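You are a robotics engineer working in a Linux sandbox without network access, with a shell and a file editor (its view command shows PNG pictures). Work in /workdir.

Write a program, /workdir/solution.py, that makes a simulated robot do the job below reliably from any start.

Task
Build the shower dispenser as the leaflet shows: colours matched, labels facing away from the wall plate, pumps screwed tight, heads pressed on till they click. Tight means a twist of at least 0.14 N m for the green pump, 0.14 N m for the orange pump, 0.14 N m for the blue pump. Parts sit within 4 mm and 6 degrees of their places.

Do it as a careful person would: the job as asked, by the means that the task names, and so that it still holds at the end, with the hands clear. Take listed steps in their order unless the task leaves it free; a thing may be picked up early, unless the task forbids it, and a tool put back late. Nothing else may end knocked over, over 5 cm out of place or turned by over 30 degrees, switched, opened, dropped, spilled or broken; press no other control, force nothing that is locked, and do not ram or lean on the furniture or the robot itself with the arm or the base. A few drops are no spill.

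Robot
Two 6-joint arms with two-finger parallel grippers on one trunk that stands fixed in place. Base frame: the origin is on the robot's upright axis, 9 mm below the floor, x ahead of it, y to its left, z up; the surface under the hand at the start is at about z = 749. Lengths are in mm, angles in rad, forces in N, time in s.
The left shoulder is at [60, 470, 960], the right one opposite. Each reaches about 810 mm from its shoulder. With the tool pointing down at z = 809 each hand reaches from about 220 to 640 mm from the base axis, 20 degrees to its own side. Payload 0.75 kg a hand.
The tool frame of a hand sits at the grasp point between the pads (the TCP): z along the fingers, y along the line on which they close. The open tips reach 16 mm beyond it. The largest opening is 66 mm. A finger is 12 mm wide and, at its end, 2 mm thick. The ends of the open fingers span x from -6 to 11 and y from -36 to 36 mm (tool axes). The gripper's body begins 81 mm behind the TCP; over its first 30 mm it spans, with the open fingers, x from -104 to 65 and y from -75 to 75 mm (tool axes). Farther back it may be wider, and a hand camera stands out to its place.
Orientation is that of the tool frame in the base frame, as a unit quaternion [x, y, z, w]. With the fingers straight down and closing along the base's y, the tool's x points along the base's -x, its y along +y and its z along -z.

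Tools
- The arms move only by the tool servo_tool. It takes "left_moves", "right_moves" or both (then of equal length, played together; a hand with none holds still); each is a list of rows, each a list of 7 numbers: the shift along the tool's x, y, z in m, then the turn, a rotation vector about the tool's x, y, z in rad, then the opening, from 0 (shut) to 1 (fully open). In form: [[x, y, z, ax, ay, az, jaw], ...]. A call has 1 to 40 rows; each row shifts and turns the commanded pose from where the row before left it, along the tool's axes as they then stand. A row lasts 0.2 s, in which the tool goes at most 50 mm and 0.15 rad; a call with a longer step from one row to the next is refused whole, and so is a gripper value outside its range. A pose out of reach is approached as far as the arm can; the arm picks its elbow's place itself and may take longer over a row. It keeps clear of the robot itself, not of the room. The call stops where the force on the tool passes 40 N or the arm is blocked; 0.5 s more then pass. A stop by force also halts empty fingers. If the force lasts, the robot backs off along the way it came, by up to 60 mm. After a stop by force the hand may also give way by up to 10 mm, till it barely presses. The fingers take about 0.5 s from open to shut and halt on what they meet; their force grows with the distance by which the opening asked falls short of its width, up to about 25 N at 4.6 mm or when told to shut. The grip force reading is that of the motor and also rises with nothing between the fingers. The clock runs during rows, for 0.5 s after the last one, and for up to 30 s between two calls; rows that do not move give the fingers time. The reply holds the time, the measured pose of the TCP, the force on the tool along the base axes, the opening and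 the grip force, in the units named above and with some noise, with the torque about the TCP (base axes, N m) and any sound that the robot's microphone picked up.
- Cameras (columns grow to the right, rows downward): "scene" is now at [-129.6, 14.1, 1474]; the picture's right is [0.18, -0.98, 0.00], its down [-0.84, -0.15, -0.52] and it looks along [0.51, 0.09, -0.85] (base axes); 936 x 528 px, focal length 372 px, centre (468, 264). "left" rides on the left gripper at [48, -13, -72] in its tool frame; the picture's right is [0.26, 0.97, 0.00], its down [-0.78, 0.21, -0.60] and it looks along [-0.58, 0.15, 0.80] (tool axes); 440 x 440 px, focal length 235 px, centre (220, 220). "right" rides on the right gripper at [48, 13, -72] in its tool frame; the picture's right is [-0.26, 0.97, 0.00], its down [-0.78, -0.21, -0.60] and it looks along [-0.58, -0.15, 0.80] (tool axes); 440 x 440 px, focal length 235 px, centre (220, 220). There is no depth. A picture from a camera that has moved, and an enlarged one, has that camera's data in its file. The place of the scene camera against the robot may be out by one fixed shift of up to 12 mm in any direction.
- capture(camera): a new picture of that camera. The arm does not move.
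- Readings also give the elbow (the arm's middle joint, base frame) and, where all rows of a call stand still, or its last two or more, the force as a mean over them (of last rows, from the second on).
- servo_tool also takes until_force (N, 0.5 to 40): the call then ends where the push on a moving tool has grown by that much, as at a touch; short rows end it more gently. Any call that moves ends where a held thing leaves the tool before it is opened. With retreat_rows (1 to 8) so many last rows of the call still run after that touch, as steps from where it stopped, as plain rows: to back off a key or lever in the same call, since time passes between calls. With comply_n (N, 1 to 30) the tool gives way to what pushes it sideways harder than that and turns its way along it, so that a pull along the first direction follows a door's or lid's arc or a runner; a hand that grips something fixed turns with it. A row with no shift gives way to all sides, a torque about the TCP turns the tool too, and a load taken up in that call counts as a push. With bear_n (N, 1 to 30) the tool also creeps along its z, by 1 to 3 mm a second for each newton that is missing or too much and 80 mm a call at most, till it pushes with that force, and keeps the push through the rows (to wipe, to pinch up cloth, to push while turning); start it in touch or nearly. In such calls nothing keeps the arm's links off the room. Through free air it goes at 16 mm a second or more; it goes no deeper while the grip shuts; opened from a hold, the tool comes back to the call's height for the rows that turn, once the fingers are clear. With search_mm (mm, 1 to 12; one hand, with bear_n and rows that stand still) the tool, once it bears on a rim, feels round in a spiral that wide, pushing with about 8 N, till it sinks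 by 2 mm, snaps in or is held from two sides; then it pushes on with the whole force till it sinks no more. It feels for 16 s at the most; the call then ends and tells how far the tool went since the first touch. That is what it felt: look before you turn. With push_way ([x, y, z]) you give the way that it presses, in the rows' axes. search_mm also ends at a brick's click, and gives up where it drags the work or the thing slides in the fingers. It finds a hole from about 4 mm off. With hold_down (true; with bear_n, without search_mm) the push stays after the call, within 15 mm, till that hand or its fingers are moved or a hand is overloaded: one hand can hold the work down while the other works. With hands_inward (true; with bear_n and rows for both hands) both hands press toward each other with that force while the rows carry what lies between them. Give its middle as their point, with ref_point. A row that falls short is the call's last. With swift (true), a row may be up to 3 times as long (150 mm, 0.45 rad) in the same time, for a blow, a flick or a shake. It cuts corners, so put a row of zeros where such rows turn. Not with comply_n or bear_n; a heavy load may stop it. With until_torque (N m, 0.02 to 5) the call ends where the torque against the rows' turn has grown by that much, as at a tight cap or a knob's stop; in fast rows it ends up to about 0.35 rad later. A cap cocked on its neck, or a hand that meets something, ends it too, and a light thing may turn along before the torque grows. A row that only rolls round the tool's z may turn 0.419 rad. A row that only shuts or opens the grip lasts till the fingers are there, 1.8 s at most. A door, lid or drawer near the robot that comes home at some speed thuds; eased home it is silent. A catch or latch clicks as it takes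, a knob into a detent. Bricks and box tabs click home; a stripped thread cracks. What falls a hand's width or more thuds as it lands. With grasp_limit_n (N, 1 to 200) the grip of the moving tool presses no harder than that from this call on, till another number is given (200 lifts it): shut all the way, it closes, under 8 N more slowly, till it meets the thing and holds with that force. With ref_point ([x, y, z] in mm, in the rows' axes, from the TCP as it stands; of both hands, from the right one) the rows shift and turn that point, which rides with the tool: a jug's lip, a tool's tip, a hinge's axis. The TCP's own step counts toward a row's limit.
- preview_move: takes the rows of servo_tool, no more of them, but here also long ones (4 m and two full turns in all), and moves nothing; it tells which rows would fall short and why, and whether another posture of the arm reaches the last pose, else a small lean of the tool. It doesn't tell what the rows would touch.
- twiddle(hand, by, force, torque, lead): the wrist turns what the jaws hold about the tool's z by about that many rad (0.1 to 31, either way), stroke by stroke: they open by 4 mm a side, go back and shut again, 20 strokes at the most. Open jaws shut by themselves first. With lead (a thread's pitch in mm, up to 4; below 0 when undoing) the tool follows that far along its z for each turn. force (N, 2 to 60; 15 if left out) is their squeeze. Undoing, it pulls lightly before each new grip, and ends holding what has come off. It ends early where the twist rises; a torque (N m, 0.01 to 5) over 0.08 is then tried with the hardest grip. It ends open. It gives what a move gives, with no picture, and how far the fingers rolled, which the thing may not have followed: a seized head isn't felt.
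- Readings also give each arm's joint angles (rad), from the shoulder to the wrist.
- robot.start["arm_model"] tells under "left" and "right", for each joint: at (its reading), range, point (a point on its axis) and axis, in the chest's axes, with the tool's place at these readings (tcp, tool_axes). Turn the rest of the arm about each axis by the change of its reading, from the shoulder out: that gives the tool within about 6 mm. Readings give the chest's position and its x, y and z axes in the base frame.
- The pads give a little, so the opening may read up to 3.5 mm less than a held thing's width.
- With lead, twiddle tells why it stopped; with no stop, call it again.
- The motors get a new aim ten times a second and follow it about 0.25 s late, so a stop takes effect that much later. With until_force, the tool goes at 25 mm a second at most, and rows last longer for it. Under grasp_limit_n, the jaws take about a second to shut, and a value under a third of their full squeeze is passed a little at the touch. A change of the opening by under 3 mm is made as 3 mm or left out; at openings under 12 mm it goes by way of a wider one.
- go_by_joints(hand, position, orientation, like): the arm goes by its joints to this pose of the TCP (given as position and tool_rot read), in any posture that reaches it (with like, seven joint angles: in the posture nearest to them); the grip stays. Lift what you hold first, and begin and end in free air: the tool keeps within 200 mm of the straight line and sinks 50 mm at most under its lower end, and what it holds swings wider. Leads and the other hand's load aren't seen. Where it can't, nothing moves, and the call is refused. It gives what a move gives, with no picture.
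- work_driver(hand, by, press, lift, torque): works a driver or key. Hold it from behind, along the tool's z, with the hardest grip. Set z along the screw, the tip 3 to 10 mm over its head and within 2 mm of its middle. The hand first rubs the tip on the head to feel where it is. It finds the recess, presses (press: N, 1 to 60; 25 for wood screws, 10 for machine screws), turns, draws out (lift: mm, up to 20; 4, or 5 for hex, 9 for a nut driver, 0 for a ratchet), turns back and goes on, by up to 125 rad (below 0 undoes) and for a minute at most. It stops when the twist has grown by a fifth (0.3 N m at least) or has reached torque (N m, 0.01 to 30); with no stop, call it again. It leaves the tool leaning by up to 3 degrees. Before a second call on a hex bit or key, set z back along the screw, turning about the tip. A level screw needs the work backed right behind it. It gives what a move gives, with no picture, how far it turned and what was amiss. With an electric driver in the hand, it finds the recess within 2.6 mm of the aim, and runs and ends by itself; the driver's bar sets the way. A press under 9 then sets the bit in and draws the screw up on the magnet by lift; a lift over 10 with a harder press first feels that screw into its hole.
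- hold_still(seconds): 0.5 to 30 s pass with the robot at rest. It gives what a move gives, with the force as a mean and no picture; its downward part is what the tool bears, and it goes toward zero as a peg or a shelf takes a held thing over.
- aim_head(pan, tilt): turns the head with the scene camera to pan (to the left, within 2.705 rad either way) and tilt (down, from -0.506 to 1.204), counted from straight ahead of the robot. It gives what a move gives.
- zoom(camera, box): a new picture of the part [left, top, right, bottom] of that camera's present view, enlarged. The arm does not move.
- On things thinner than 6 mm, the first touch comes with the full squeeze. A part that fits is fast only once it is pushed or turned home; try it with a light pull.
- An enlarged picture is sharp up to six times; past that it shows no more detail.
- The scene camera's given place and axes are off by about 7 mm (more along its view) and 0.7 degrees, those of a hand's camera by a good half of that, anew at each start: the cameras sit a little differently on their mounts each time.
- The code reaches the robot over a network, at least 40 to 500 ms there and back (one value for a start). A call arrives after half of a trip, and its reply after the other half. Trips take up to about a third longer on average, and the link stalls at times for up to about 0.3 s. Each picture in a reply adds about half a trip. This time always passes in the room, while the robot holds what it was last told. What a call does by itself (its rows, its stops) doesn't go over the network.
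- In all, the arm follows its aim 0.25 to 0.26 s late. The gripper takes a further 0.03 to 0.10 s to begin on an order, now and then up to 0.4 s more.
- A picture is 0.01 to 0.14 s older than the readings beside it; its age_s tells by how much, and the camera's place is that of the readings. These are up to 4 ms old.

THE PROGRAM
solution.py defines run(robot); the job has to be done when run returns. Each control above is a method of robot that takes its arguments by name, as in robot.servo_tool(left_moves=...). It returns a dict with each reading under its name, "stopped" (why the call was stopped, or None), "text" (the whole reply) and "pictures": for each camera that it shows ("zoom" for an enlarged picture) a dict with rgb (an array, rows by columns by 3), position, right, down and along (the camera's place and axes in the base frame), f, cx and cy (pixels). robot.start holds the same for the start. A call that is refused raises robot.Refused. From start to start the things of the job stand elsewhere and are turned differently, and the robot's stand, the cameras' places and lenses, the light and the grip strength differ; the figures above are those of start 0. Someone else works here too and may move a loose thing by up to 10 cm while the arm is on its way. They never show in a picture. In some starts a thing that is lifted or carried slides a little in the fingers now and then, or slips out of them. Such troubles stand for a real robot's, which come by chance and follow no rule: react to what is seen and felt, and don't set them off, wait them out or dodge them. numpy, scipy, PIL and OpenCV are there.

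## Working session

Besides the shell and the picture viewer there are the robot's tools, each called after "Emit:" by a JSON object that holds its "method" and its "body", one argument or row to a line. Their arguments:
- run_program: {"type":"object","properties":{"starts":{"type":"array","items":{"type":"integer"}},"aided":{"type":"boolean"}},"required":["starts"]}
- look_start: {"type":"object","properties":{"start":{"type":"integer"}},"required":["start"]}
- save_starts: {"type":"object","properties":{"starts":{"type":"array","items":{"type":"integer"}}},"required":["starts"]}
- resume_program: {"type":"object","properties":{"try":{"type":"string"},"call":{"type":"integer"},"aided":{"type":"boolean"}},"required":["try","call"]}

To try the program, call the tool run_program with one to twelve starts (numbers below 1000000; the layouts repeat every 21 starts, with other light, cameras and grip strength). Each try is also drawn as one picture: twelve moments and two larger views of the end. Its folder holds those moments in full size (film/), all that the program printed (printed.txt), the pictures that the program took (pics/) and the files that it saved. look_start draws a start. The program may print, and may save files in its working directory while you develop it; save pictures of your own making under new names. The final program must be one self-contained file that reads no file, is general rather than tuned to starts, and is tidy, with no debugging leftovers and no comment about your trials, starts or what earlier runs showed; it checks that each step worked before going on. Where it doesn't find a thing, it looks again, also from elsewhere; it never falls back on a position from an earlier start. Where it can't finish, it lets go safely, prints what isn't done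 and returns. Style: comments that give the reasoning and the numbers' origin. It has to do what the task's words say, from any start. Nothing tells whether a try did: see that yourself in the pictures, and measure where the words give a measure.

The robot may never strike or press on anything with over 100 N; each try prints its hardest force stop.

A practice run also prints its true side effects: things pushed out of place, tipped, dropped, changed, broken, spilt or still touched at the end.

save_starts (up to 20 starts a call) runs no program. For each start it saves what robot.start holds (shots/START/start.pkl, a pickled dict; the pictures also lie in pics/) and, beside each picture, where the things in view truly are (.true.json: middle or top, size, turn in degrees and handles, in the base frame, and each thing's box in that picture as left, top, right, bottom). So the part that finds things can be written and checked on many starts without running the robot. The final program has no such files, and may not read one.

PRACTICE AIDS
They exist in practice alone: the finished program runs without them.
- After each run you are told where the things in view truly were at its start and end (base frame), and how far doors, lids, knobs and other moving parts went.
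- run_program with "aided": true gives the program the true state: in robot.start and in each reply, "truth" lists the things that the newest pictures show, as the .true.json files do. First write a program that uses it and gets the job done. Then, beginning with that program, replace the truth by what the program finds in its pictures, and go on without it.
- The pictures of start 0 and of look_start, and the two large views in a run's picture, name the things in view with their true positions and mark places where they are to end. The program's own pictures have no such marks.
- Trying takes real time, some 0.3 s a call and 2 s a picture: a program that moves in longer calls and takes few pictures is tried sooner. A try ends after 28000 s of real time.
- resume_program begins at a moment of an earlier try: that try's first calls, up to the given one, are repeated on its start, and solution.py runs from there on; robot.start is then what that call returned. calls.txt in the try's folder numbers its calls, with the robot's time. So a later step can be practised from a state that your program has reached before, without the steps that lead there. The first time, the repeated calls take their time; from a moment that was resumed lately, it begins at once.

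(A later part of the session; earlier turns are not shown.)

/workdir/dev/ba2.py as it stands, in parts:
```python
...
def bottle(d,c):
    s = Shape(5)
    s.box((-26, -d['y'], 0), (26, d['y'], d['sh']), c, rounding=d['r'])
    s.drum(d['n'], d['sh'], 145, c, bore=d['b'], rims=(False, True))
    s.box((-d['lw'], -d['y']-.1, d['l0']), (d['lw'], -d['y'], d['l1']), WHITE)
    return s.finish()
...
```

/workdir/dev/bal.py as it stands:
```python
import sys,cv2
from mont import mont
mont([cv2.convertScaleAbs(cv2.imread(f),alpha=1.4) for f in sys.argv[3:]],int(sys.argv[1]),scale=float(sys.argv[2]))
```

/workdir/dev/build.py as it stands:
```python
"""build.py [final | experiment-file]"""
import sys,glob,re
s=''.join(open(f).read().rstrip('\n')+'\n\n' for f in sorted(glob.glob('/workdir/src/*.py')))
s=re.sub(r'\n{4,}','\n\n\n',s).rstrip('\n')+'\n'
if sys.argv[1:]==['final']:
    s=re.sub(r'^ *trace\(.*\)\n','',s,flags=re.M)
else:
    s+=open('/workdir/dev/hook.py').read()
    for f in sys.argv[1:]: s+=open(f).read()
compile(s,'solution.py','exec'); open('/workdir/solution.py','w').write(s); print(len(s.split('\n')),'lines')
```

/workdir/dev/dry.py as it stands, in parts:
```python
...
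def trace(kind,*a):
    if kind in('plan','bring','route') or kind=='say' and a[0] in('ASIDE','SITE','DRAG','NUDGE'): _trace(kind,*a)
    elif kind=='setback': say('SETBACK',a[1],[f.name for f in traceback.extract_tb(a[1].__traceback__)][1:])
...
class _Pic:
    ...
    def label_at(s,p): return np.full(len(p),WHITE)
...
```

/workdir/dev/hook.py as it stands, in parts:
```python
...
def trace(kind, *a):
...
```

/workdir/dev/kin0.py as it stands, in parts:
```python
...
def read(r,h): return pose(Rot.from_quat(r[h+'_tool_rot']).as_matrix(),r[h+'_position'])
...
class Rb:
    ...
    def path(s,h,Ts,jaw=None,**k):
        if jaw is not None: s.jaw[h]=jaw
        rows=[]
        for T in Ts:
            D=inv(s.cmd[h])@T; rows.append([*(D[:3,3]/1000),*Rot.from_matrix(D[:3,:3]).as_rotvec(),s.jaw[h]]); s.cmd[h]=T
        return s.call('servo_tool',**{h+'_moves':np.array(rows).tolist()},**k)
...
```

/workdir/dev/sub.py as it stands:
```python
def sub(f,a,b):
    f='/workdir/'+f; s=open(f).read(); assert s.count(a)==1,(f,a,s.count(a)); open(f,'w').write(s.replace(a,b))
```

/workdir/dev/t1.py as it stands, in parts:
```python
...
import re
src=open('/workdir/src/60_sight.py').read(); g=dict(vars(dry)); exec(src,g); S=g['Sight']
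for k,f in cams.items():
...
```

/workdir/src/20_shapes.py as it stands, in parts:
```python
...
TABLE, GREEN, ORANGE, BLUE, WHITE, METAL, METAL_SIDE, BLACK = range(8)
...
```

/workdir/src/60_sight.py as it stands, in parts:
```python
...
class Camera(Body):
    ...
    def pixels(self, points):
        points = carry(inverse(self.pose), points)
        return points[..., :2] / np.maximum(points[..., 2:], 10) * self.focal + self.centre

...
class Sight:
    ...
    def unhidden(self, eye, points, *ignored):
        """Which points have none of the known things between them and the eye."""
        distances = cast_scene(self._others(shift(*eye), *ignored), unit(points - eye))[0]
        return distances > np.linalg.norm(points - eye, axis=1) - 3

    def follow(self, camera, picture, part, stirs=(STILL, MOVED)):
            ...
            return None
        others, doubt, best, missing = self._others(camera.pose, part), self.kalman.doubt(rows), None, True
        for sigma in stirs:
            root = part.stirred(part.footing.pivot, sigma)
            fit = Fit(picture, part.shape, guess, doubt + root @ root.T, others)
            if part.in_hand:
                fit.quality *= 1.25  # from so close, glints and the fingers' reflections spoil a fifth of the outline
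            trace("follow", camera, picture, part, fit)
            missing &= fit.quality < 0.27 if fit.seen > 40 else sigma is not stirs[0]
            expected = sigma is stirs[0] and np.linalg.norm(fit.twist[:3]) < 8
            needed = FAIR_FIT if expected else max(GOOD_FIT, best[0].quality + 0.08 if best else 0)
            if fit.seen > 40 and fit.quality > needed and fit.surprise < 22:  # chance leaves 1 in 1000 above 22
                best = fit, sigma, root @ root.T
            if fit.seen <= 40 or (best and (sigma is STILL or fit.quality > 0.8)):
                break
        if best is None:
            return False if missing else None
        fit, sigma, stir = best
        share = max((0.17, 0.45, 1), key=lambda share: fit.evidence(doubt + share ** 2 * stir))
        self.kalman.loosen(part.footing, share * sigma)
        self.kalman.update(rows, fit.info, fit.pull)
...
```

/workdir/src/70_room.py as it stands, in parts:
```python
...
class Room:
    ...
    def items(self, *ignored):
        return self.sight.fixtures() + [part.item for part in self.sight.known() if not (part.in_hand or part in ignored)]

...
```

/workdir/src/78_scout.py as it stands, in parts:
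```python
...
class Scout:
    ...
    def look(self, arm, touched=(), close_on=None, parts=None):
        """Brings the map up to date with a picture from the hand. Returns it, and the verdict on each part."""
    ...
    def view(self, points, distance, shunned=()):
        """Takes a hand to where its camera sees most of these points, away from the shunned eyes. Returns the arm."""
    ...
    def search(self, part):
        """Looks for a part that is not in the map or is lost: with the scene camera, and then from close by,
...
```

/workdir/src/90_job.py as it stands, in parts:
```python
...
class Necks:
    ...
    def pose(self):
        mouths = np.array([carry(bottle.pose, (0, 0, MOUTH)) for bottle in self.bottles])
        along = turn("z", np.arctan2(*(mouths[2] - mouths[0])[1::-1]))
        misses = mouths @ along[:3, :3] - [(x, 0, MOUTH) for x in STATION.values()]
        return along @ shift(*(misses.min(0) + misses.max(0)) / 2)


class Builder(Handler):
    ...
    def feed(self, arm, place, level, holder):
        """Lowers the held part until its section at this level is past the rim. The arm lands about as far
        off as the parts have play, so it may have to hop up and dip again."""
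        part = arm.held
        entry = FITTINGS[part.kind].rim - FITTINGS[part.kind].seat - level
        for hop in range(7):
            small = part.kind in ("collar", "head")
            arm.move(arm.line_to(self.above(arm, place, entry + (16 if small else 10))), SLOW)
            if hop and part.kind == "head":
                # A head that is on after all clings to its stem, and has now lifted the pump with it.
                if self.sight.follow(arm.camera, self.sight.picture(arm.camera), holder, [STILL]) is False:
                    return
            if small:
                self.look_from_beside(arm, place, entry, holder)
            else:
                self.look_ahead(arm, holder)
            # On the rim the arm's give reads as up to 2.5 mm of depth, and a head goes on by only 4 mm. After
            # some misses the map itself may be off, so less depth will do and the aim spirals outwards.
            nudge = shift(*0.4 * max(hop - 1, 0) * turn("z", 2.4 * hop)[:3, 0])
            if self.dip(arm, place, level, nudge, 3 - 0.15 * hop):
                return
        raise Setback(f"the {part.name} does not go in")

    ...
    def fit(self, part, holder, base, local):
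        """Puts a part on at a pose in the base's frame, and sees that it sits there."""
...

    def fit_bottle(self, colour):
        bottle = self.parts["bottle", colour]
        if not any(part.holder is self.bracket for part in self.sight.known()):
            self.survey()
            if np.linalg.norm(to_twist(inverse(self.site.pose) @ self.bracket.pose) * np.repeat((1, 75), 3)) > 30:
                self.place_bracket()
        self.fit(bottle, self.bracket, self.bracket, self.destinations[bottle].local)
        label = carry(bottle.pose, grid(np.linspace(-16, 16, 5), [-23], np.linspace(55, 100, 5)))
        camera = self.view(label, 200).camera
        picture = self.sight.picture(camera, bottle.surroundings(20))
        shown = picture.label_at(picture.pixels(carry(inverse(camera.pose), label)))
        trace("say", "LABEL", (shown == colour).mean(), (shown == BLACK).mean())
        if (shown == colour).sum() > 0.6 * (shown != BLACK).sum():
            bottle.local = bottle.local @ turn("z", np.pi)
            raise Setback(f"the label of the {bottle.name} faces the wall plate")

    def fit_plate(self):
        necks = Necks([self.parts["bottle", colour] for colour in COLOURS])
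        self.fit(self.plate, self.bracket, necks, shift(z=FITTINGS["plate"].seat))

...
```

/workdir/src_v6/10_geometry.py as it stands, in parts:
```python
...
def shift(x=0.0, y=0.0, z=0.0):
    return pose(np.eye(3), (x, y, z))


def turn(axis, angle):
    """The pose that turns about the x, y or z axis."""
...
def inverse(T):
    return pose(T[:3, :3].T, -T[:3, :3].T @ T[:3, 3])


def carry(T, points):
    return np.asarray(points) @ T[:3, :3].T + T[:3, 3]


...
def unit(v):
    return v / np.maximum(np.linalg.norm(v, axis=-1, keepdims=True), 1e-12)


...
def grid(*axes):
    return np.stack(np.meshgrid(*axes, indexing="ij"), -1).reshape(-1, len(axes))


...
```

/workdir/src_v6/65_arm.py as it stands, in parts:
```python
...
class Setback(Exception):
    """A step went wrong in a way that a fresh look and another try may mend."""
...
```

```bash
cd /workdir; for r in runs/05[12]*; do echo $r $(grep LABEL $r/trace.txt | awk '{printf "%s:%.2f/%.2f ", $1,$4,$5}'); done; grep -nE "bbo|blue bottle" runs/052_start40/trace.txt | sed -E 's/ ([go]bo|br|pl|.pu|.co|.he|ra):[0-9.!]+//g; s/ \+([go]bo|br|pl|.pu|.co|.he|ra):[0-9.!]+//g' | cut -c1-120 | head -24
```

```text
runs/051_start32 128:0.00/0.00 160:0.00/0.00 188:0.00/0.00
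runs/051_start34 144:0.00/0.00 193:0.00/0.00 245:0.00/0.00
runs/052_start37 112:0.00/0.00 163:0.00/0.00 213:0.00/0.00
runs/052_start39 89:0.00/0.00 123:0.00/0.00 155:0.00/0.00
runs/052_start40 153:0.28/0.00 182:0.00/0.00 236:0.00/0.00
runs/052_start42 112:0.00/0.00 140:0.48/0.00 189:0.00/0.00
runs/052_start43 133:0.00/0.00 162:0.00/0.00 190:0.00/0.00
runs/052_start44 208:0.00/0.00 240:1.00/0.00 276:0.00/0.00 348:0.00/0.00
runs/052_start45 126:0.00/0.00 162:0.00/0.00 194:0.00/0.00
runs/052_start48 125:0.00/0.00 159:0.00/0.00 191:0.00/0.00
3: 12     9   look s +bbo:0.87
5: 14    32   look r bbo:0.16 bbo:0.17 LOST ['bbo', 'br']
7: 16    39   look r bbo:0.86
9: 18    42   look r bbo:0.79
11: 20    51   look r bbo:0.77
13: 22    54   look r bbo:0.14 bbo:0.14 LOST ['bbo']
28: 36    91   look r bbo:0.15 bbo:0.15 LOST ['bbo']
56: 59   141   look r bbo:0.85
78: 79   176   look l bbo:0.85
87: 87   185   look l bbo:0.00 bbo:0.00 LOST ['bbo'] in hand [-3.8  0.3 -0.8 -0.5 -0.8  0.3]
98:102   201   look s bbo:0.86
118:121   243   look r bbo:0.18 bbo:0.15 LOST ['bbo']
195:182   329  plan blue bottle right w 46 at [ 617.2 -192.3  843.1] tilt 30 q [ 0.6  0.9  1.  -0.5  1.   1.1] cost 1.2
198:185   339   look r bbo:0.79 bbo:0.79
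199:185   339  plan blue bottle right w 46 at [ 617.4 -192.9  843.2] tilt 30 q [ 0.6  0.9  1.  -0.5  1.   1.1] cost 0.8
204:190   345   look r bbo:0.74
207:193   349  gripped blue bottle 45.2 of 46 force 26.3
209:195   350   look r bbo:0.67 bbo:0.69 in hand [-0.8 -0.4  1.4 -0.3 -0.2 -0.3]
210:195   350  bring blue bottle relay [470.    0.  741.9] 90
212:197   357   look r bbo:0.99 in hand [-0.8 -0.2  1.5 -0.6 -0.1 -1. ]
220:206   369   look r bbo:0.86
221:206   369  plan blue bottle left w 46 at [469.8  -2.1 843.2] tilt 30 q [ 0.7  0.8  1.1  0.5  0.9 -1. ] cost 1.0
224:209   381   look l bbo:0.83
225:209   381  plan blue bottle left w 46 at [469.8  -2.6 843.3] tilt 30 q [ 0.7  0.8  1.1  0.5  0.9 -1. ] cost 0.6
```

```bash
cd /workdir; R=runs/052_start40/bal; python3 dev/bal.py 4 .8 $R/153.png $R/182.png $R/236.png runs/052_start42/bal/140.png $R/185.png $R/206.png $R/209.png runs/052_start44/bal/240.png; sed -n 1,75p src/30_vision.py
```

```text
# ---------------------------------------------------------------------------------------------
# Fitting a shape to a picture. Poses here are in the camera's frame: x right, y down, z along.
# ---------------------------------------------------------------------------------------------

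BRIGHT, GREY = 0, 4  # picture signals besides the three colours, which keep their own numbers
# How much bluer than the beige table each colourless material looks (log of blue over yellow).
# Shadows and glints hardly change this, which makes it the best sign of metal and white parts.
GREYNESS = np.array([0, 0, 0, 0, 0.07, 0.14, 0.03, 0])
EDGE_SLOPE = np.array([0.04, 0.035, 0.05, 0.05, 0.009])  # change per pixel that counts as half an edge
DICE = np.random.default_rng(0)


def meets_balls(rays, balls):
    along = np.maximum(rays @ balls[:, :3].T, 0)
    return ((balls[:, :3] ** 2).sum(1) - along ** 2 < balls[:, 3] ** 2).any(-1)


class Picture:
    """A picture in units of the table's colour, which takes out exposure and colour cast.

    fingers are balls, in the camera's frame, round what shows of the hand that carries the camera.
    """

    def __init__(self, balanced, focal, centre, fingers=None):
        self.focal, self.centre = focal, np.array(centre) - 0.5
        trace("raw", self, balanced, focal, centre, fingers)
        self.size = np.array(balanced.shape[1::-1])
        r, g, b = cv2.split(cv2.GaussianBlur(balanced, (0, 0), 0.8) + np.float32(0.04))
        level = (r + g + b) / 3
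        grey = np.clip(cv2.GaussianBlur(np.log(2 * b / (r + g)), (0, 0), 0.6), -0.1, 0.3)
        # Each colour's signal is about zero on that plastic, lit or shaded, and lower on everything else.
        self.signals = [np.log(level), 0.66 * g - (r + b) / 2, 0.42 * r - (g + b) / 2, 0.48 * b - (r + g) / 2, grey]
        self.label = np.full(level.shape, TABLE, np.uint8)
        self.label[grey > 0.04] = WHITE
        self.label[grey > 0.10] = METAL
        robot = (level < 0.33) | (grey > 0.05) if fingers is None else self._cover(fingers)
        self.label[robot & (level < 0.58)] = BLACK
        self.label[(g > 1.15 * r + 0.03) & (g > 1.04 * b + 0.01)] = GREEN
        self.label[(r > 1.2 * g + 0.04) & (g > 1.05 * b)] = ORANGE
        self.label[(b > 1.45 * r + 0.05) & (b > 1.2 * g + 0.02)] = BLUE
        self._responses = {}

    def _cover(self, balls):
        coarse = self.size // 4
        met = meets_balls(self.rays(grid(np.arange(coarse[1]), np.arange(coarse[0]))[:, ::-1] * 4 + 1.5), balls)
        return cv2.resize(met.reshape(coarse[::-1]).astype(np.uint8), self.size.tolist()) > 0

    def pixels(self, points):
        return points[..., :2] / np.maximum(points[..., 2:], 1) * self.focal + self.centre

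    def rays(self, pixels):
        return unit(np.c_[(pixels - self.centre) / self.focal, np.ones(len(pixels))])

    def label_at(self, pixels):
        """What each pixel shows; beyond the picture's rim it counts as hidden, like the robot's black."""
        whole = np.rint(pixels).astype(int)
        inside = np.clip(whole, 0, self.size - 1)
        return np.where((whole == inside).all(-1), self.label[inside[..., 1], inside[..., 0]], BLACK)

    def response(self, signal, octant):
        """How clearly (0 to 255) a signal steps up in one of eight directions, at every pixel."""
        if signal not in self._responses:
            gx, gy = (cv2.Sobel(self.signals[signal], cv2.CV_32F, k, 1 - k, scale=1 / 8) for k in (1, 0))
            scale = 255 / (gx * gx + gy * gy + np.float32(EDGE_SLOPE[signal] ** 2))
            near = np.ones((5, 5), np.uint8)
            if signal in COLOURS:
                own = (self.label == signal).astype(np.uint8)
                scale *= cv2.morphologyEx(own, cv2.MORPH_GRADIENT, near)
            else:
                scale *= cv2.erode((self.label != BLACK).astype(np.uint8), near)
            along = [gx * float(np.cos(a)) + gy * float(np.sin(a)) for a in full_circle(8)]
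            self._responses[signal] = [
                (np.maximum(along[k] ** 2 - along[k - 2] ** 2 / 2, 0) * scale
                 * ((along[k] > 0) | (signal == BRIGHT))).astype(np.uint8) for k in range(8)]
```

View /workdir/pics/m.png

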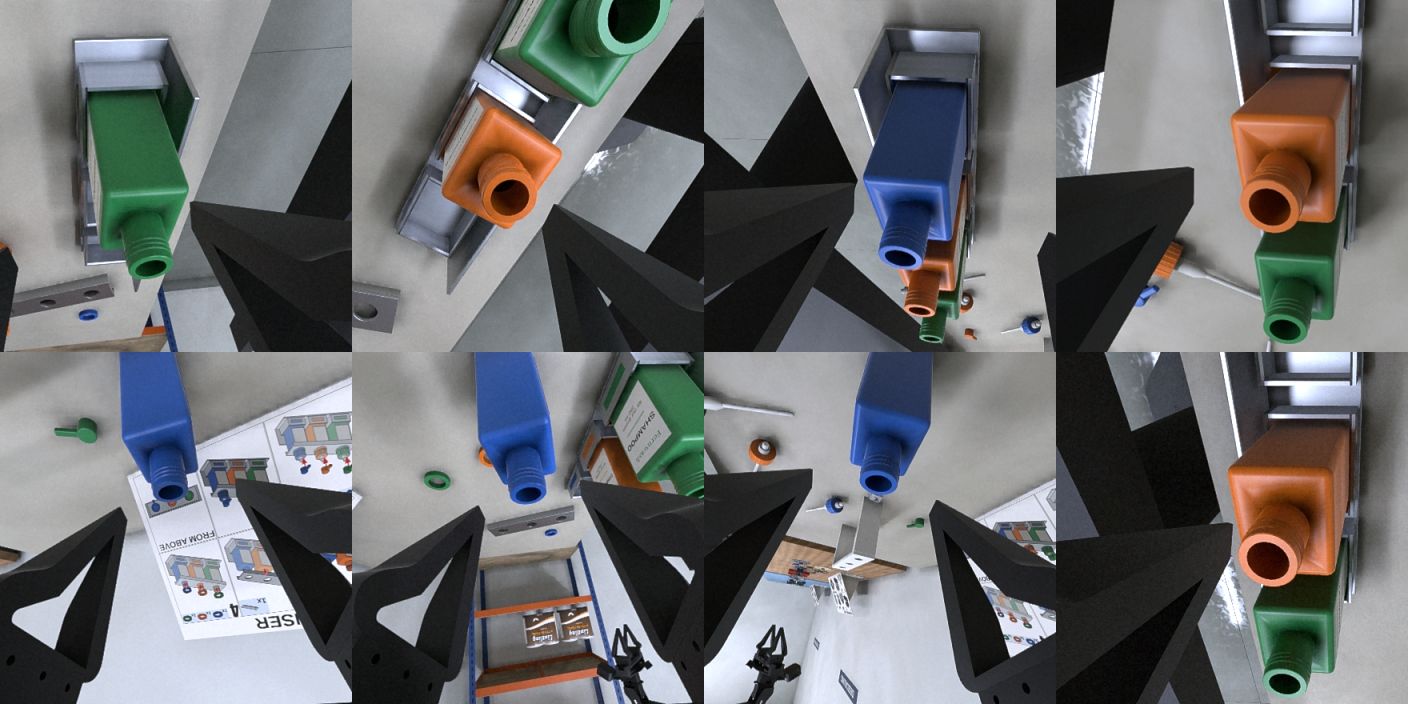

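```bash
cd /workdir; cat > /tmp/f8.py <<'EOF'
s=open('src/90_job.py').read()
a=s.index('        label = carry(bottle.pose'); b=s.index('    def fit_plate')
s=s[:a]+'''        if not self.label_in_front(bottle):
            bottle.local = bottle.local @ turn("z", np.pi)
            raise Setback(f"the label of the {bottle.name} faces the wall plate")

'''+s[b:]
s=s.replace('''    def fit_bottle(self, colour):''','''    def label_in_front(self, bottle):
        """Whether a bottle is seen to be white in front or plain behind. Only two views that deny it count."""
        # Points just under the surface count as hidden in a glancing view, which could not tell the faces apart.
        spots, eyes, denials = grid(np.linspace(-14, 14, 5), (-21.7, 21.7), np.linspace(72, 98, 4)), [], 0
        while denials < 2 and len(eyes) < 4:
            arm = self.view(carry(bottle.pose, spots), 180, eyes)
            picture, points = self.look(arm)[0], carry(bottle.pose, spots)
            eyes.append(arm.camera.pose[:3, 3])
            shown = picture.label_at(picture.pixels(carry(inverse(arm.camera.pose), points)))
            fitting = ((shown == bottle.material) == (spots[:, 1] > 0))[(shown != BLACK) & self.sight.unhidden(eyes[-1], points)]
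            trace("say", "LABEL", len(fitting), fitting.sum())
            if len(fitting) > 5 and fitting.mean() > 0.5:
                return True
            denials += len(fitting) > 5
        return not denials

    def fit_bottle(self, colour):''')
open('src/90_job.py','w').write(s)
EOF
python3 /tmp/f8.py; for s in 39 43; do grep -hE "(FEED|STIR) blue pump|plan blue pump|gripped blue pump" runs/052_start$s/trace.txt | cut -c1-100 | grep -v STIR; done;  sed -n '/^439 /,/^441 /p' runs/052_start43/trace.txt | cut -c1-220
```

```text
405   690  plan blue pump right w 34 at [ 463.2 -198.5  763.5] tilt 3 q [ 0.6  0.7  1.6 -0.1  0.8  0
408   702  plan blue pump right w 34 at [ 463.1 -198.6  763.4] tilt 3 q [ 0.6  0.7  1.6 -0.1  0.8  0
414   711  gripped blue pump 31.7 of 34 force 30.8
424   726  plan blue pump left w 34 at [344.6 -44.5 763.4] tilt 23 q [ 1.1  0.9  1.3 -0.1  0.6  0.1]
427   740  plan blue pump left w 34 at [344.7 -44.4 763.4] tilt 23 q [ 1.1  0.9  1.3 -0.1  0.6  0.1]
434   749  gripped blue pump 32.5 of 34 force 31.8
445   767   FEED blue pump [ 0.4  1.  -7.2] 0.5 depth 7.1 -112.0 elbow 1.84
450   774   FEED blue pump [-0.4 -0.3 -6.6] 0.5 depth 6.5 -21 elbow 1.95
455   779   FEED blue pump [ 1.7 -1.4 -0.8] 2.4 depth 0.3 0 elbow 1.96
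464   794   FEED blue pump [1.9 0.1 0. ] 1.9 depth -0.4 0 elbow 1.95
473   809   FEED blue pump [ 1.2 -1.6  0. ] 1.4 depth -0.3 0 elbow 2.00
483   825   FEED blue pump [1.6 0.2 0.2] 1.2 depth -0.5 0 elbow 1.99
492   839   FEED blue pump [ 0.9 -0.6 -0.2] 1.7 depth -0.2 0 elbow 2.01
501   854   FEED blue pump [ 2.4 -0.6 -0.4] 2.7 depth -0.2 0 elbow 2.02
511   870   FEED blue pump [ 1.2  2.2 -0.2] 2.2 depth -0.3 0 elbow 2.04
533   908  plan blue pump left w 34 at [378.9  99.9 760.8] tilt 33 q [ 1.1  0.8  1.5 -0.7  1.  -1.1]
535   925  plan blue pump left w 34 at [379.4 101.6 760.8] tilt 33 q [ 1.1  0.8  1.5 -0.7  1.  -1.1]
541   933  gripped blue pump 32.8 of 34 force 31.3
551   949   FEED blue pump [-0.8 -0.4 -5.7] 2.1 depth 5.3 -112.0 elbow 1.60
556   956   FEED blue pump [-0.2  0.4 -6. ] 2.6 depth 5.4 -21 elbow 1.70
561   962   FEED blue pump [ 0.2  0.3 -5.3] 1.1 depth 5.0 0 elbow 1.71
377   682  plan blue pump right w 34 at [ 312.7 -412.4  762. ] tilt 15 q [0.1 0.3 2.3 0.3 0.7 2. ] c
380   694  plan blue pump right w 34 at [ 312.8 -412.2  762. ] tilt 15 q [0.1 0.3 2.3 0.3 0.7 2. ] c
386   704  gripped blue pump 31.9 of 34 force 32.9
397   728   FEED blue pump [ -0.7  -0.4 -13.3] 0.2 depth 13.3 -112.0 elbow 0.78
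405   738   FEED blue pump [-0.  -0.2 -5.3] 0.7 depth 5.1 -21 elbow 0.85
411   745   FEED blue pump [2.2 1.2 2.6] 3.3 depth -3.3 0 elbow 0.84
423   764   FEED blue pump [ 2.8 -0.1  2.6] 1.8 depth -3.0 0 elbow 0.88
434   782   FEED blue pump [2.  0.4 2. ] 0.8 depth -2.2 0 elbow 0.85
458   825  plan blue pump right w 34 at [ 445.1 -441.3  762.2] tilt 3 q [0.1 0.5 1.9 0.  0.7 0.6] co
460   837  plan blue pump right w 34 at [ 445.2 -441.4  762.2] tilt 3 q [0.1 0.5 1.9 0.  0.7 0.6] co
466   847  gripped blue pump 32.8 of 34 force 33.0
479   873   FEED blue pump [-1.6 -1.2  0.3] 1.8 depth -0.7 -112.0 elbow 0.81
489   889   FEED blue pump [-0.1  2.   0.6] 0.8 depth -0.7 -112.0 elbow 0.71
501   909   FEED blue pump [ 0.4 -0.8 -5.5] 0.8 depth 5.3 -112.0 elbow 0.70
506   916   FEED blue pump [ 0.4  0.1 -7.1] 0.6 depth 6.9 -21 elbow 0.79
514   926   FEED blue pump [ 0.   0.3 -4.7] 0.3 depth 4.6 0 elbow 0.77
439   793     mv r   [319. 197. 908.] miss [-2.5 -0.  -5.8] [  3   5   5   2  -1 -10] F [  7  28 -10] op 31.9
440   793   look r bpu:0.53 bpu:0.42 bco:0.42 bco:0.40 bbo:0.08 bbo:0.02 LOST ['bbo'] in hand [ 2.4  0.8 -2.5 -0.2  4.1  1.8]
441   798     mv r   [ 326.  198. 1051.] miss [-2.8  2.2  3.1] [  4   7 -26  19   4 -23] F [ 0 -1 -6] op 31.9
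```

```bash
cd /workdir; cat > solution.py <<'EOF'
import numpy as np
def run(robot):
    s = robot.start
    h = 'left' if abs(s['left_opening'] - 32) < 2 and s['left_gripper_force'] > 10 else 'right'
    def show(tag):
        r = robot.capture(camera='scene')
        print(tag, [(t['name'][:3], t['middle'][2]) for t in r['truth'] if t['name'].endswith('pump')])
    show('before')
    robot.servo_tool(**{h + '_moves': [[0] * 6 + [45 / 66]] * 3})
    show('open')
EOF
grep -hE "FEED blue pump" runs/052_start37/trace.txt | cut -c1-100
```

```text
513   845   FEED blue pump [ 0.1 -0.4 -6.8] 0.5 depth 6.7 -112.0 elbow 1.57
518   851   FEED blue pump [-0.7  0.8 -6.9] 0.7 depth 6.8 -21 elbow 1.71
526   859   FEED blue pump [ 1.9 -0.1  0.2] 1.8 depth -0.6 0 elbow 1.71
537   874   FEED blue pump [ 2.2  0.5 -0.1] 2.0 depth -0.3 0 elbow 1.70
547   888   FEED blue pump [ 1.1 -0.4 -0.2] 2.2 depth -0.2 0 elbow 1.71
556   901   FEED blue pump [ 0.7  0.6 -5.6] 1.2 depth 5.4 0 elbow 1.69
```

Emit:
{"method": "resume_program", "body": {
  "try": "052_start39",
  "call": 464,
  "aided": true
}}

```text
start 39: the program crashed; ended at 795 s after 1 calls; force stops 0; side effects: disp blue pump is still touched; picture: runs/053_start39/film.png
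truly, at the start (base frame, mm): dispenser bracket middle [423.0, -58.0, 777.0], turned -107.0 degrees; shampoo bottle middle [329.0, 83.0, 815.0], turned -73.0 degrees; green collar middle [595.0, -18.0, 747.0], turned -96.0 degrees; conditioner bottle middle [628.0, 296.0, 815.0], turned 107.0 degrees; orange collar middle [591.0, 62.0, 747.0], turned 20.0 degrees; body wash bottle middle [433.0, 145.0, 815.0], turned 163.0 degrees; blue collar middle [526.0, 143.0, 747.0], turned -122.0 degrees; neck plate middle [307.0, -107.0, 750.0], turned -96.0 degrees; green pump middle [458.0, -574.0, 754.0], turned 141.0 degrees; green pump head middle [354.0, -275.0, 751.0], turned 78.0 degrees; orange pump middle [475.0, -119.0, 755.0], turned -131.0 degrees; orange pump head middle [287.0, -273.0, 751.0], turned 95.0 degrees; blue pump middle [499.0, -200.0, 755.0], turned 17.0 degrees; blue pump head middle [481.0, -387.0, 751.0], turned -112.0 degrees; dispenser leaflet middle [745.0, -177.0, 875.0], turned -104.0 degrees
truly, at the end (base frame, mm): dispenser bracket middle [400.0, 312.0, 777.0], turned 59.0 degrees; shampoo bottle middle [362.0, 248.0, 819.0], turned 58.0 degrees; green collar middle [363.0, 248.0, 870.0], turned 2.0 degrees; conditioner bottle middle [403.0, 311.0, 819.0], turned 59.0 degrees; orange collar middle [402.0, 311.0, 870.0], turned -118.0 degrees; body wash bottle middle [441.0, 375.0, 819.0], turned 60.0 degrees; blue collar middle [440.0, 375.0, 870.0], turned -121.0 degrees; neck plate middle [402.0, 311.0, 857.0], turned -121.0 degrees; green pump middle [362.0, 248.0, 848.0], turned -119.0 degrees; green pump head middle [354.0, -275.0, 751.0], turned 78.0 degrees; orange pump middle [403.0, 311.0, 848.0], turned 94.0 degrees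; orange pump head middle [287.0, -273.0, 751.0], turned 95.0 degrees; blue pump middle [442.0, 375.0, 855.0], turned 117.0 degrees; blue pump head middle [481.0, -387.0, 751.0], turned -112.0 degrees
Traceback (most recent call last):
  File "solution.py", line 8, in run
    show('before')
    ~~~~^^^^^^^^^^
  File "solution.py", line 7, in show
    print(tag, [(t['name'][:3], t['middle'][2]) for t in r['truth'] if t['name'].endswith('pump')])
                                ~^^^^^^^^^^
KeyError: 'middle'
```

```bash
cd /workdir; cat > solution.py <<'EOF'
def run(robot):
    s = robot.start
    h = 'left' if abs(s['left_opening'] - 32) < 2 and s['left_gripper_force'] > 10 else 'right'
    robot.servo_tool(**{h + '_moves': [[0] * 6 + [45 / 66]] * 3})
EOF
```

```text
(no output)
```

Emit:
{"method": "resume_program", "body": {
  "try": "052_start39",
  "call": 464,
  "aided": true
}}

```text
start 39: the program ran to its end; ended at 797 s after 1 calls; force stops 0; side effects: none; picture: runs/054_start39/film.png
truly, at the start (base frame, mm): dispenser bracket middle [423.0, -58.0, 777.0], turned -107.0 degrees; shampoo bottle middle [329.0, 83.0, 815.0], turned -73.0 degrees; green collar middle [595.0, -18.0, 747.0], turned -96.0 degrees; conditioner bottle middle [628.0, 296.0, 815.0], turned 107.0 degrees; orange collar middle [591.0, 62.0, 747.0], turned 20.0 degrees; body wash bottle middle [433.0, 145.0, 815.0], turned 163.0 degrees; blue collar middle [526.0, 143.0, 747.0], turned -122.0 degrees; neck plate middle [307.0, -107.0, 750.0], turned -96.0 degrees; green pump middle [458.0, -574.0, 754.0], turned 141.0 degrees; green pump head middle [354.0, -275.0, 751.0], turned 78.0 degrees; orange pump middle [475.0, -119.0, 755.0], turned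 -131.0 degrees; orange pump head middle [287.0, -273.0, 751.0], turned 95.0 degrees; blue pump middle [499.0, -200.0, 755.0], turned 17.0 degrees; blue pump head middle [481.0, -387.0, 751.0], turned -112.0 degrees; dispenser leaflet middle [745.0, -177.0, 875.0], turned -104.0 degrees
truly, at the end (base frame, mm): dispenser bracket middle [400.0, 312.0, 777.0], turned 59.0 degrees; shampoo bottle middle [362.0, 248.0, 819.0], turned 58.0 degrees; green collar middle [363.0, 248.0, 870.0], turned 2.0 degrees; conditioner bottle middle [403.0, 311.0, 819.0], turned 59.0 degrees; orange collar middle [402.0, 311.0, 870.0], turned -117.0 degrees; body wash bottle middle [440.0, 375.0, 819.0], turned 60.0 degrees; blue collar middle [440.0, 375.0, 870.0], turned -121.0 degrees; neck plate middle [402.0, 311.0, 857.0], turned -121.0 degrees; green pump middle [362.0, 248.0, 848.0], turned -119.0 degrees; green pump head middle [354.0, -275.0, 751.0], turned 78.0 degrees; orange pump middle [403.0, 311.0, 848.0], turned 94.0 degrees; orange pump head middle [287.0, -273.0, 751.0], turned 95.0 degrees; blue pump middle [440.0, 377.0, 854.0], turned 117.0 degrees; blue pump head middle [481.0, -387.0, 751.0], turned -112.0 degrees
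```

```bash
cd /workdir/dev; cat > rad.py <<'EOF'
import glob,re,sys,numpy as np
ok={}
for run in sorted(glob.glob('/workdir/runs/%s*'%sys.argv[1])):
    try: L=open(run+'/trace.txt').read().split('\n')
    except: continue
    for l in L:
        if m:=re.search(r'mv (.) . \[(.*?)\]',l):
            p=np.array(m[2].split(),float)[:2]-(60,470 if m[1]=='l' else -470); p/=np.hypot(*p); sg=1 if m[1]=='l' else -1
        if m:=re.search(r'FEED (.*?) \[(.*?)\] \S+ depth (\S+) (\S+)',l):
            v=np.array(m[2].split(),float)[:2]; k=(m[1].split()[-1],round(float(m[4])))
            ok.setdefault(k,[]).append((v@p,sg*(p[0]*v[1]-p[1]*v[0]),float(m[3])>2.5))
for k,v in ok.items():
    v=np.array(v)
    print(k,*['%s n=%d rad %.1f+-%.1f tan %.1f+-%.1f |'%(n,len(w),w[:,0].mean(),w[:,0].std(),w[:,1].mean(),w[:,1].std()) for n,w in (('in',v[v[:,2]==1]),('out',v[v[:,2]==0])) if len(w)])
EOF
python3 rad.py "0[45]"
```

```text
('bottle', 0) in n=57 rad -0.4+-1.5 tan 0.1+-1.1 | out n=5 rad 2.4+-2.3 tan 1.8+-4.9 |
('plate', 12) in n=17 rad 0.2+-0.9 tan 0.2+-0.7 | out n=8 rad 2.5+-1.4 tan -0.2+-0.4 |
('collar', 0) in n=49 rad 0.4+-0.8 tan 0.0+-0.5 | out n=16 rad 2.4+-1.0 tan -0.1+-0.5 |
('pump', -112) in n=58 rad -0.1+-0.8 tan -0.1+-0.9 | out n=7 rad 0.5+-1.3 tan -1.5+-1.4 |
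('pump', -21) in n=58 rad -0.2+-0.6 tan 0.1+-0.6 | out n=3 rad 1.3+-0.3 tan 0.1+-0.8 |
('pump', 0) in n=53 rad 0.2+-0.7 tan 0.1+-0.6 | out n=49 rad 1.8+-0.6 tan 0.0+-0.9 |
('head', 0) in n=29 rad 1.2+-0.6 tan -0.0+-0.4 | out n=34 rad 2.2+-1.1 tan 0.0+-0.5 |
('bottle', -36) in n=30 rad 0.2+-1.1 tan -0.2+-0.9 | out n=1 rad 4.0+-0.0 tan -0.1+-0.0 |
```

```bash
cd /workdir; cat > /tmp/f9.py <<'EOF'
import sys; sys.path.insert(0,'/workdir/dev')
from sub import sub
sub('src/90_job.py','''            # On the rim the arm's give reads as up to 2.5 mm of depth, and a head goes on by only 4 mm. After
            # some misses the map itself may be off, so less depth will do and the aim spirals outwards.
            nudge = shift(*0.4 * max(hop - 1, 0) * turn("z", 2.4 * hop)[:3, 0])
''','''            # An arm that meets the rim slides away from its shoulder, so it aims a little short. Its give there
            # reads as up to 2.5 mm of depth, and a head goes on by only 4 mm. With each miss it gets likelier
            # that the map itself is off, so the aim spirals outwards and less depth will do.
            inward = unit((arm.model.shoulder - place.pose)[:3, 3] * (1, 1, 0))
            nudge = shift(*0.7 * inward + 0.3 * hop * carry(turn("z", 2.4 * (hop - 1)), inward))
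''')
EOF
python3 /tmp/f9.py; sed -n '/^65[6-9] /,/^667 .*SETB/p' runs/052_start40/trace.txt | sed -E 's/ (.bo|br|pl|.pu|.co):[0-9.!]+//g'| cut -c1-170;  sed -n '/^90[4-9] /,/^914 .*SETB/p' runs/052_start44/trace.txt | sed -E 's/ (.bo|br|pl|.pu|.co):[0-9.!]+//g'| cut -c1-170; grep -m1 -A3 "^674 " runs/052_start40/trace.txt | cut -c1-220;  grep -m1 -A2 "^921 " runs/052_start44/trace.txt | cut -c1-220
```

```text
656  1170     mv l   [ 298.  639. 1060.] miss [-2.1 -2.  -0.4] [ 0 -8  9  2  1  3] F [9 6 4] op 48.5
657  1174     mv r   [ 613. -285.  838.] miss [2.5 1.9 1.8] [ -1   7 -18   8   6  -9] F [-1  0  4] op 65.7
658  1174   look r ghe:0.85
658  1174  plan green head right w 22 at [ 618.1 -290.3  762.2] tilt 11 q [ 0.3  1.   1.   0.1  1.  -0.6] cost 0.5
659  1177     mv r   [ 611. -288.  790.] miss [-2.3 -4.1 -3.9] [-4  0 13 -5 -2  1] F [4 1 4] op 34.6
660  1178     mv r   [ 611. -284.  782.] miss [-1.5 -0.7 -3.3] [0 5 0 0 3 4] F [-4 -2  4] op 34.6
661  1179     mv r   [ 613. -284.  782.] miss [ 0.3 -0.3 -0.4] [ 0  1  0 -1 -2  0] F [-1  0  4] op 34.6
662  1179   look r ghe:0.00 ghe:0.39!45
663  1181     mv r   [ 615. -282.  773.] miss [1.2 0.3 3. ] [ 0 -6  2 -1 -4 -1] F [-17  -5   4] op 34.6
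664  1182     mv r T [ 616. -282.  762.] miss [ 1.5  0.3 -0.1] [  0   5 -10   0   3   0] F [-20  -5   3] op 34.6
665  1183  gripped green head 0.0 of 22 force 20.3
667  1187     mv r   [ 613. -283.  837.] miss [-0.   1.7 -1.6] [ 2  7 -8  2  5  4] F [ 2  1 -8] op 12.9
667  1187 SETBACK the fingers missed the green head ['fit_head', 'fit', 'bring', 'pick', 'grip']
904  1616     mv l   [430.   4. 840.] miss [ 7.3 -2.3  4.5] [ -7  16 -44   1  19  -4] F [ 1 -1  5] op 66.0
905  1616   look l bhe:0.61 bhe:0.60
905  1616  plan blue head left w 22 at [430.6   0.2 758.5] tilt 10 q [ 0.9  1.   1.   0.1  1.  -0.7] cost 0.7
906  1618     mv l   [421.   6. 788.] miss [-2.9  3.2 -4.4] [ 1 -3 21  0 -7  3] F [ 2 -1  4] op 35.0
907  1619     mv l   [422.   3. 782.] miss [-1.1  1.  -2.4] [ 1  4  0 -2  4 -2] F [1 0 4] op 35.0
908  1620     mv l   [422.   3. 782.] miss [-0.4  0.9 -0.7] [ 0  0  1 -2  3  7] F [-7 10  6] op 35.0
909  1620   look l bhe:0.00 bhe:0.81!28
910  1622     mv l   [424.  -1. 771.] miss [ 1.  -1.7  2.8] [  1  -6   4  -3 -10   1] F [-10  12   4] op 35.0
911  1623     mv l T [424.  -1. 761.] miss [ 0.5 -1.2  0.1] [ 1  2 -3  0 -3 -2] F [-13  15   4] op 35.0
912  1624  gripped blue head 0.0 of 22 force 25.8
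914  1627     mv l   [431.   4. 839.] miss [ 0.3  0.2 -0.9] [-1  1  2  3 -3 -7] F [ 1 -1 -7] op 13.0
914  1627 SETBACK the fingers missed the blue head ['fit_head', 'fit', 'bring', 'pick', 'grip']
674  1192   look s br:0.75 pl:0.80 gpu:0.82 opu:0.78 bpu:0.77 gco:0.84 oco:0.83 bco:0.82 ghe:0.00 ghe:0.01!17 ohe:0.87 bhe:0.87 +ghe:0.86
674  1192  plan green head right w 22 at [ 674.2 -268.7  763.1] tilt 30 q [ 0.3  1.   1.1  0.1  0.6 -0.2] cost 1.2
675  1202     mv r   [ 654. -265.  838.] miss [1.  3.7 2.6] [  5  -3   1   3 -12  -4] F [-2 -1  4] op 66.0
676  1202   look r ghe:0.85
921  1634   look s br:0.62 pl:0.54 gpu:0.76 opu:0.73 bpu:0.78 gco:0.84 oco:0.82 bco:0.82 ghe:0.85 ohe:0.81 bhe:0.00 bhe:0.01 +bhe:0.86
921  1634  plan blue head left w 22 at [456.  -40.6 760. ] tilt 30 q [ 0.8  1.   1.1  0.4  0.7 -0.8] cost 1.3
922  1646     mv l   [445. -20. 833.] miss [ 1.1  0.5 -0.3] [-3  3 -4  4  4 -4] F [-10  12   4] op 65.6
```

```bash
cd /workdir; cat > /tmp/f10.py <<'EOF'
import sys; sys.path.insert(0,'/workdir/dev')
from sub import sub
sub('src/60_sight.py','''            missing &= fit.quality < 0.27 if fit.seen > 40 else sigma is not stirs[0]
''','''            quality = fit.quality * (fit.surprise < 22)  # chance leaves 1 in 1000 above 22
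            missing &= quality < 0.27 if fit.seen > 40 else sigma is not stirs[0]
''')
sub('src/60_sight.py','''            if fit.seen > 40 and fit.quality > needed and fit.surprise < 22:  # chance leaves 1 in 1000 above 22
''','''            if fit.seen > 40 and quality > needed:
''')
EOF
python3 /tmp/f10.py; cd dev; sed -i "s/('ASIDE','SITE','DRAG','NUDGE')/('ASIDE','SITE','DRAG','NUDGE','LABEL')/" dry.py; (for s in start40 start44 start37; do V=1 python3 dry.py $s | grep -E "^ +LABEL|^start" | cut -c1-150 | tr '\n' ' '; echo; done > /tmp/d1.txt 2>&1 & for s in start39 start42 start43 ; do V=1 python3 dry.py $s | grep -E "^ +LABEL|^start" | cut -c1-150| tr '\n' ' '; echo; done > /tmp/d2.txt 2>&1; wait); cat /tmp/d1.txt /tmp/d2.txt
```

```text
start40 ok 88s relays 7 SITE 7.576475813402828 [360. 120.] 75.0; ASIDE plate;   LABEL 20 0   LABEL 20 20   LABEL 20 0   LABEL 20 20   LABEL 20 20 
start44 ok 101s relays 9 NUDGE orange head [ 610.4 -174.3] [  55.6 -207.7    0. ]; SITE 10.526683264652041 [300. 120.] 90.0; ASIDE orange collar; ASID   LABEL 20 0   LABEL 20 20   LABEL 20 0   LABEL 20 20   LABEL 20 20 
start37 ok 29s relays 7 SITE 14.725248692538031 [ 500. -300.] -90.00000000000001;   LABEL 20 20   LABEL 20 20   LABEL 20 20 
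start39 ok 76s relays 6 SITE 9.375922153604883 [400. 320.] 59.99999999999999;   LABEL 20 20   LABEL 20 20   LABEL 20 0   LABEL 20 20 
start42 ok 57s relays 5 SITE 6.660186148238989 [380. 180.] 119.99999999999999; ASIDE plate;   LABEL 20 0   LABEL 20 20   LABEL 20 0   LABEL 20 20   LABEL 20 0   LABEL 20 20 
start43 ok 58s relays 3 SITE 18.30797307849064 [340. 120.] 90.0; ASIDE plate; ASIDE orange bottle;   LABEL 20 0   LABEL 20 20   LABEL 20 0   LABEL 20 20   LABEL 20 0   LABEL 20 20 
```

```bash
cd /workdir; python3 dev/build.py; rm -rf src_v7; cp -r src src_v7; df -h /workdir | tail -1
```

```text
2778 lines
/dev/vda        252G  6.9G   75G   9% /
```

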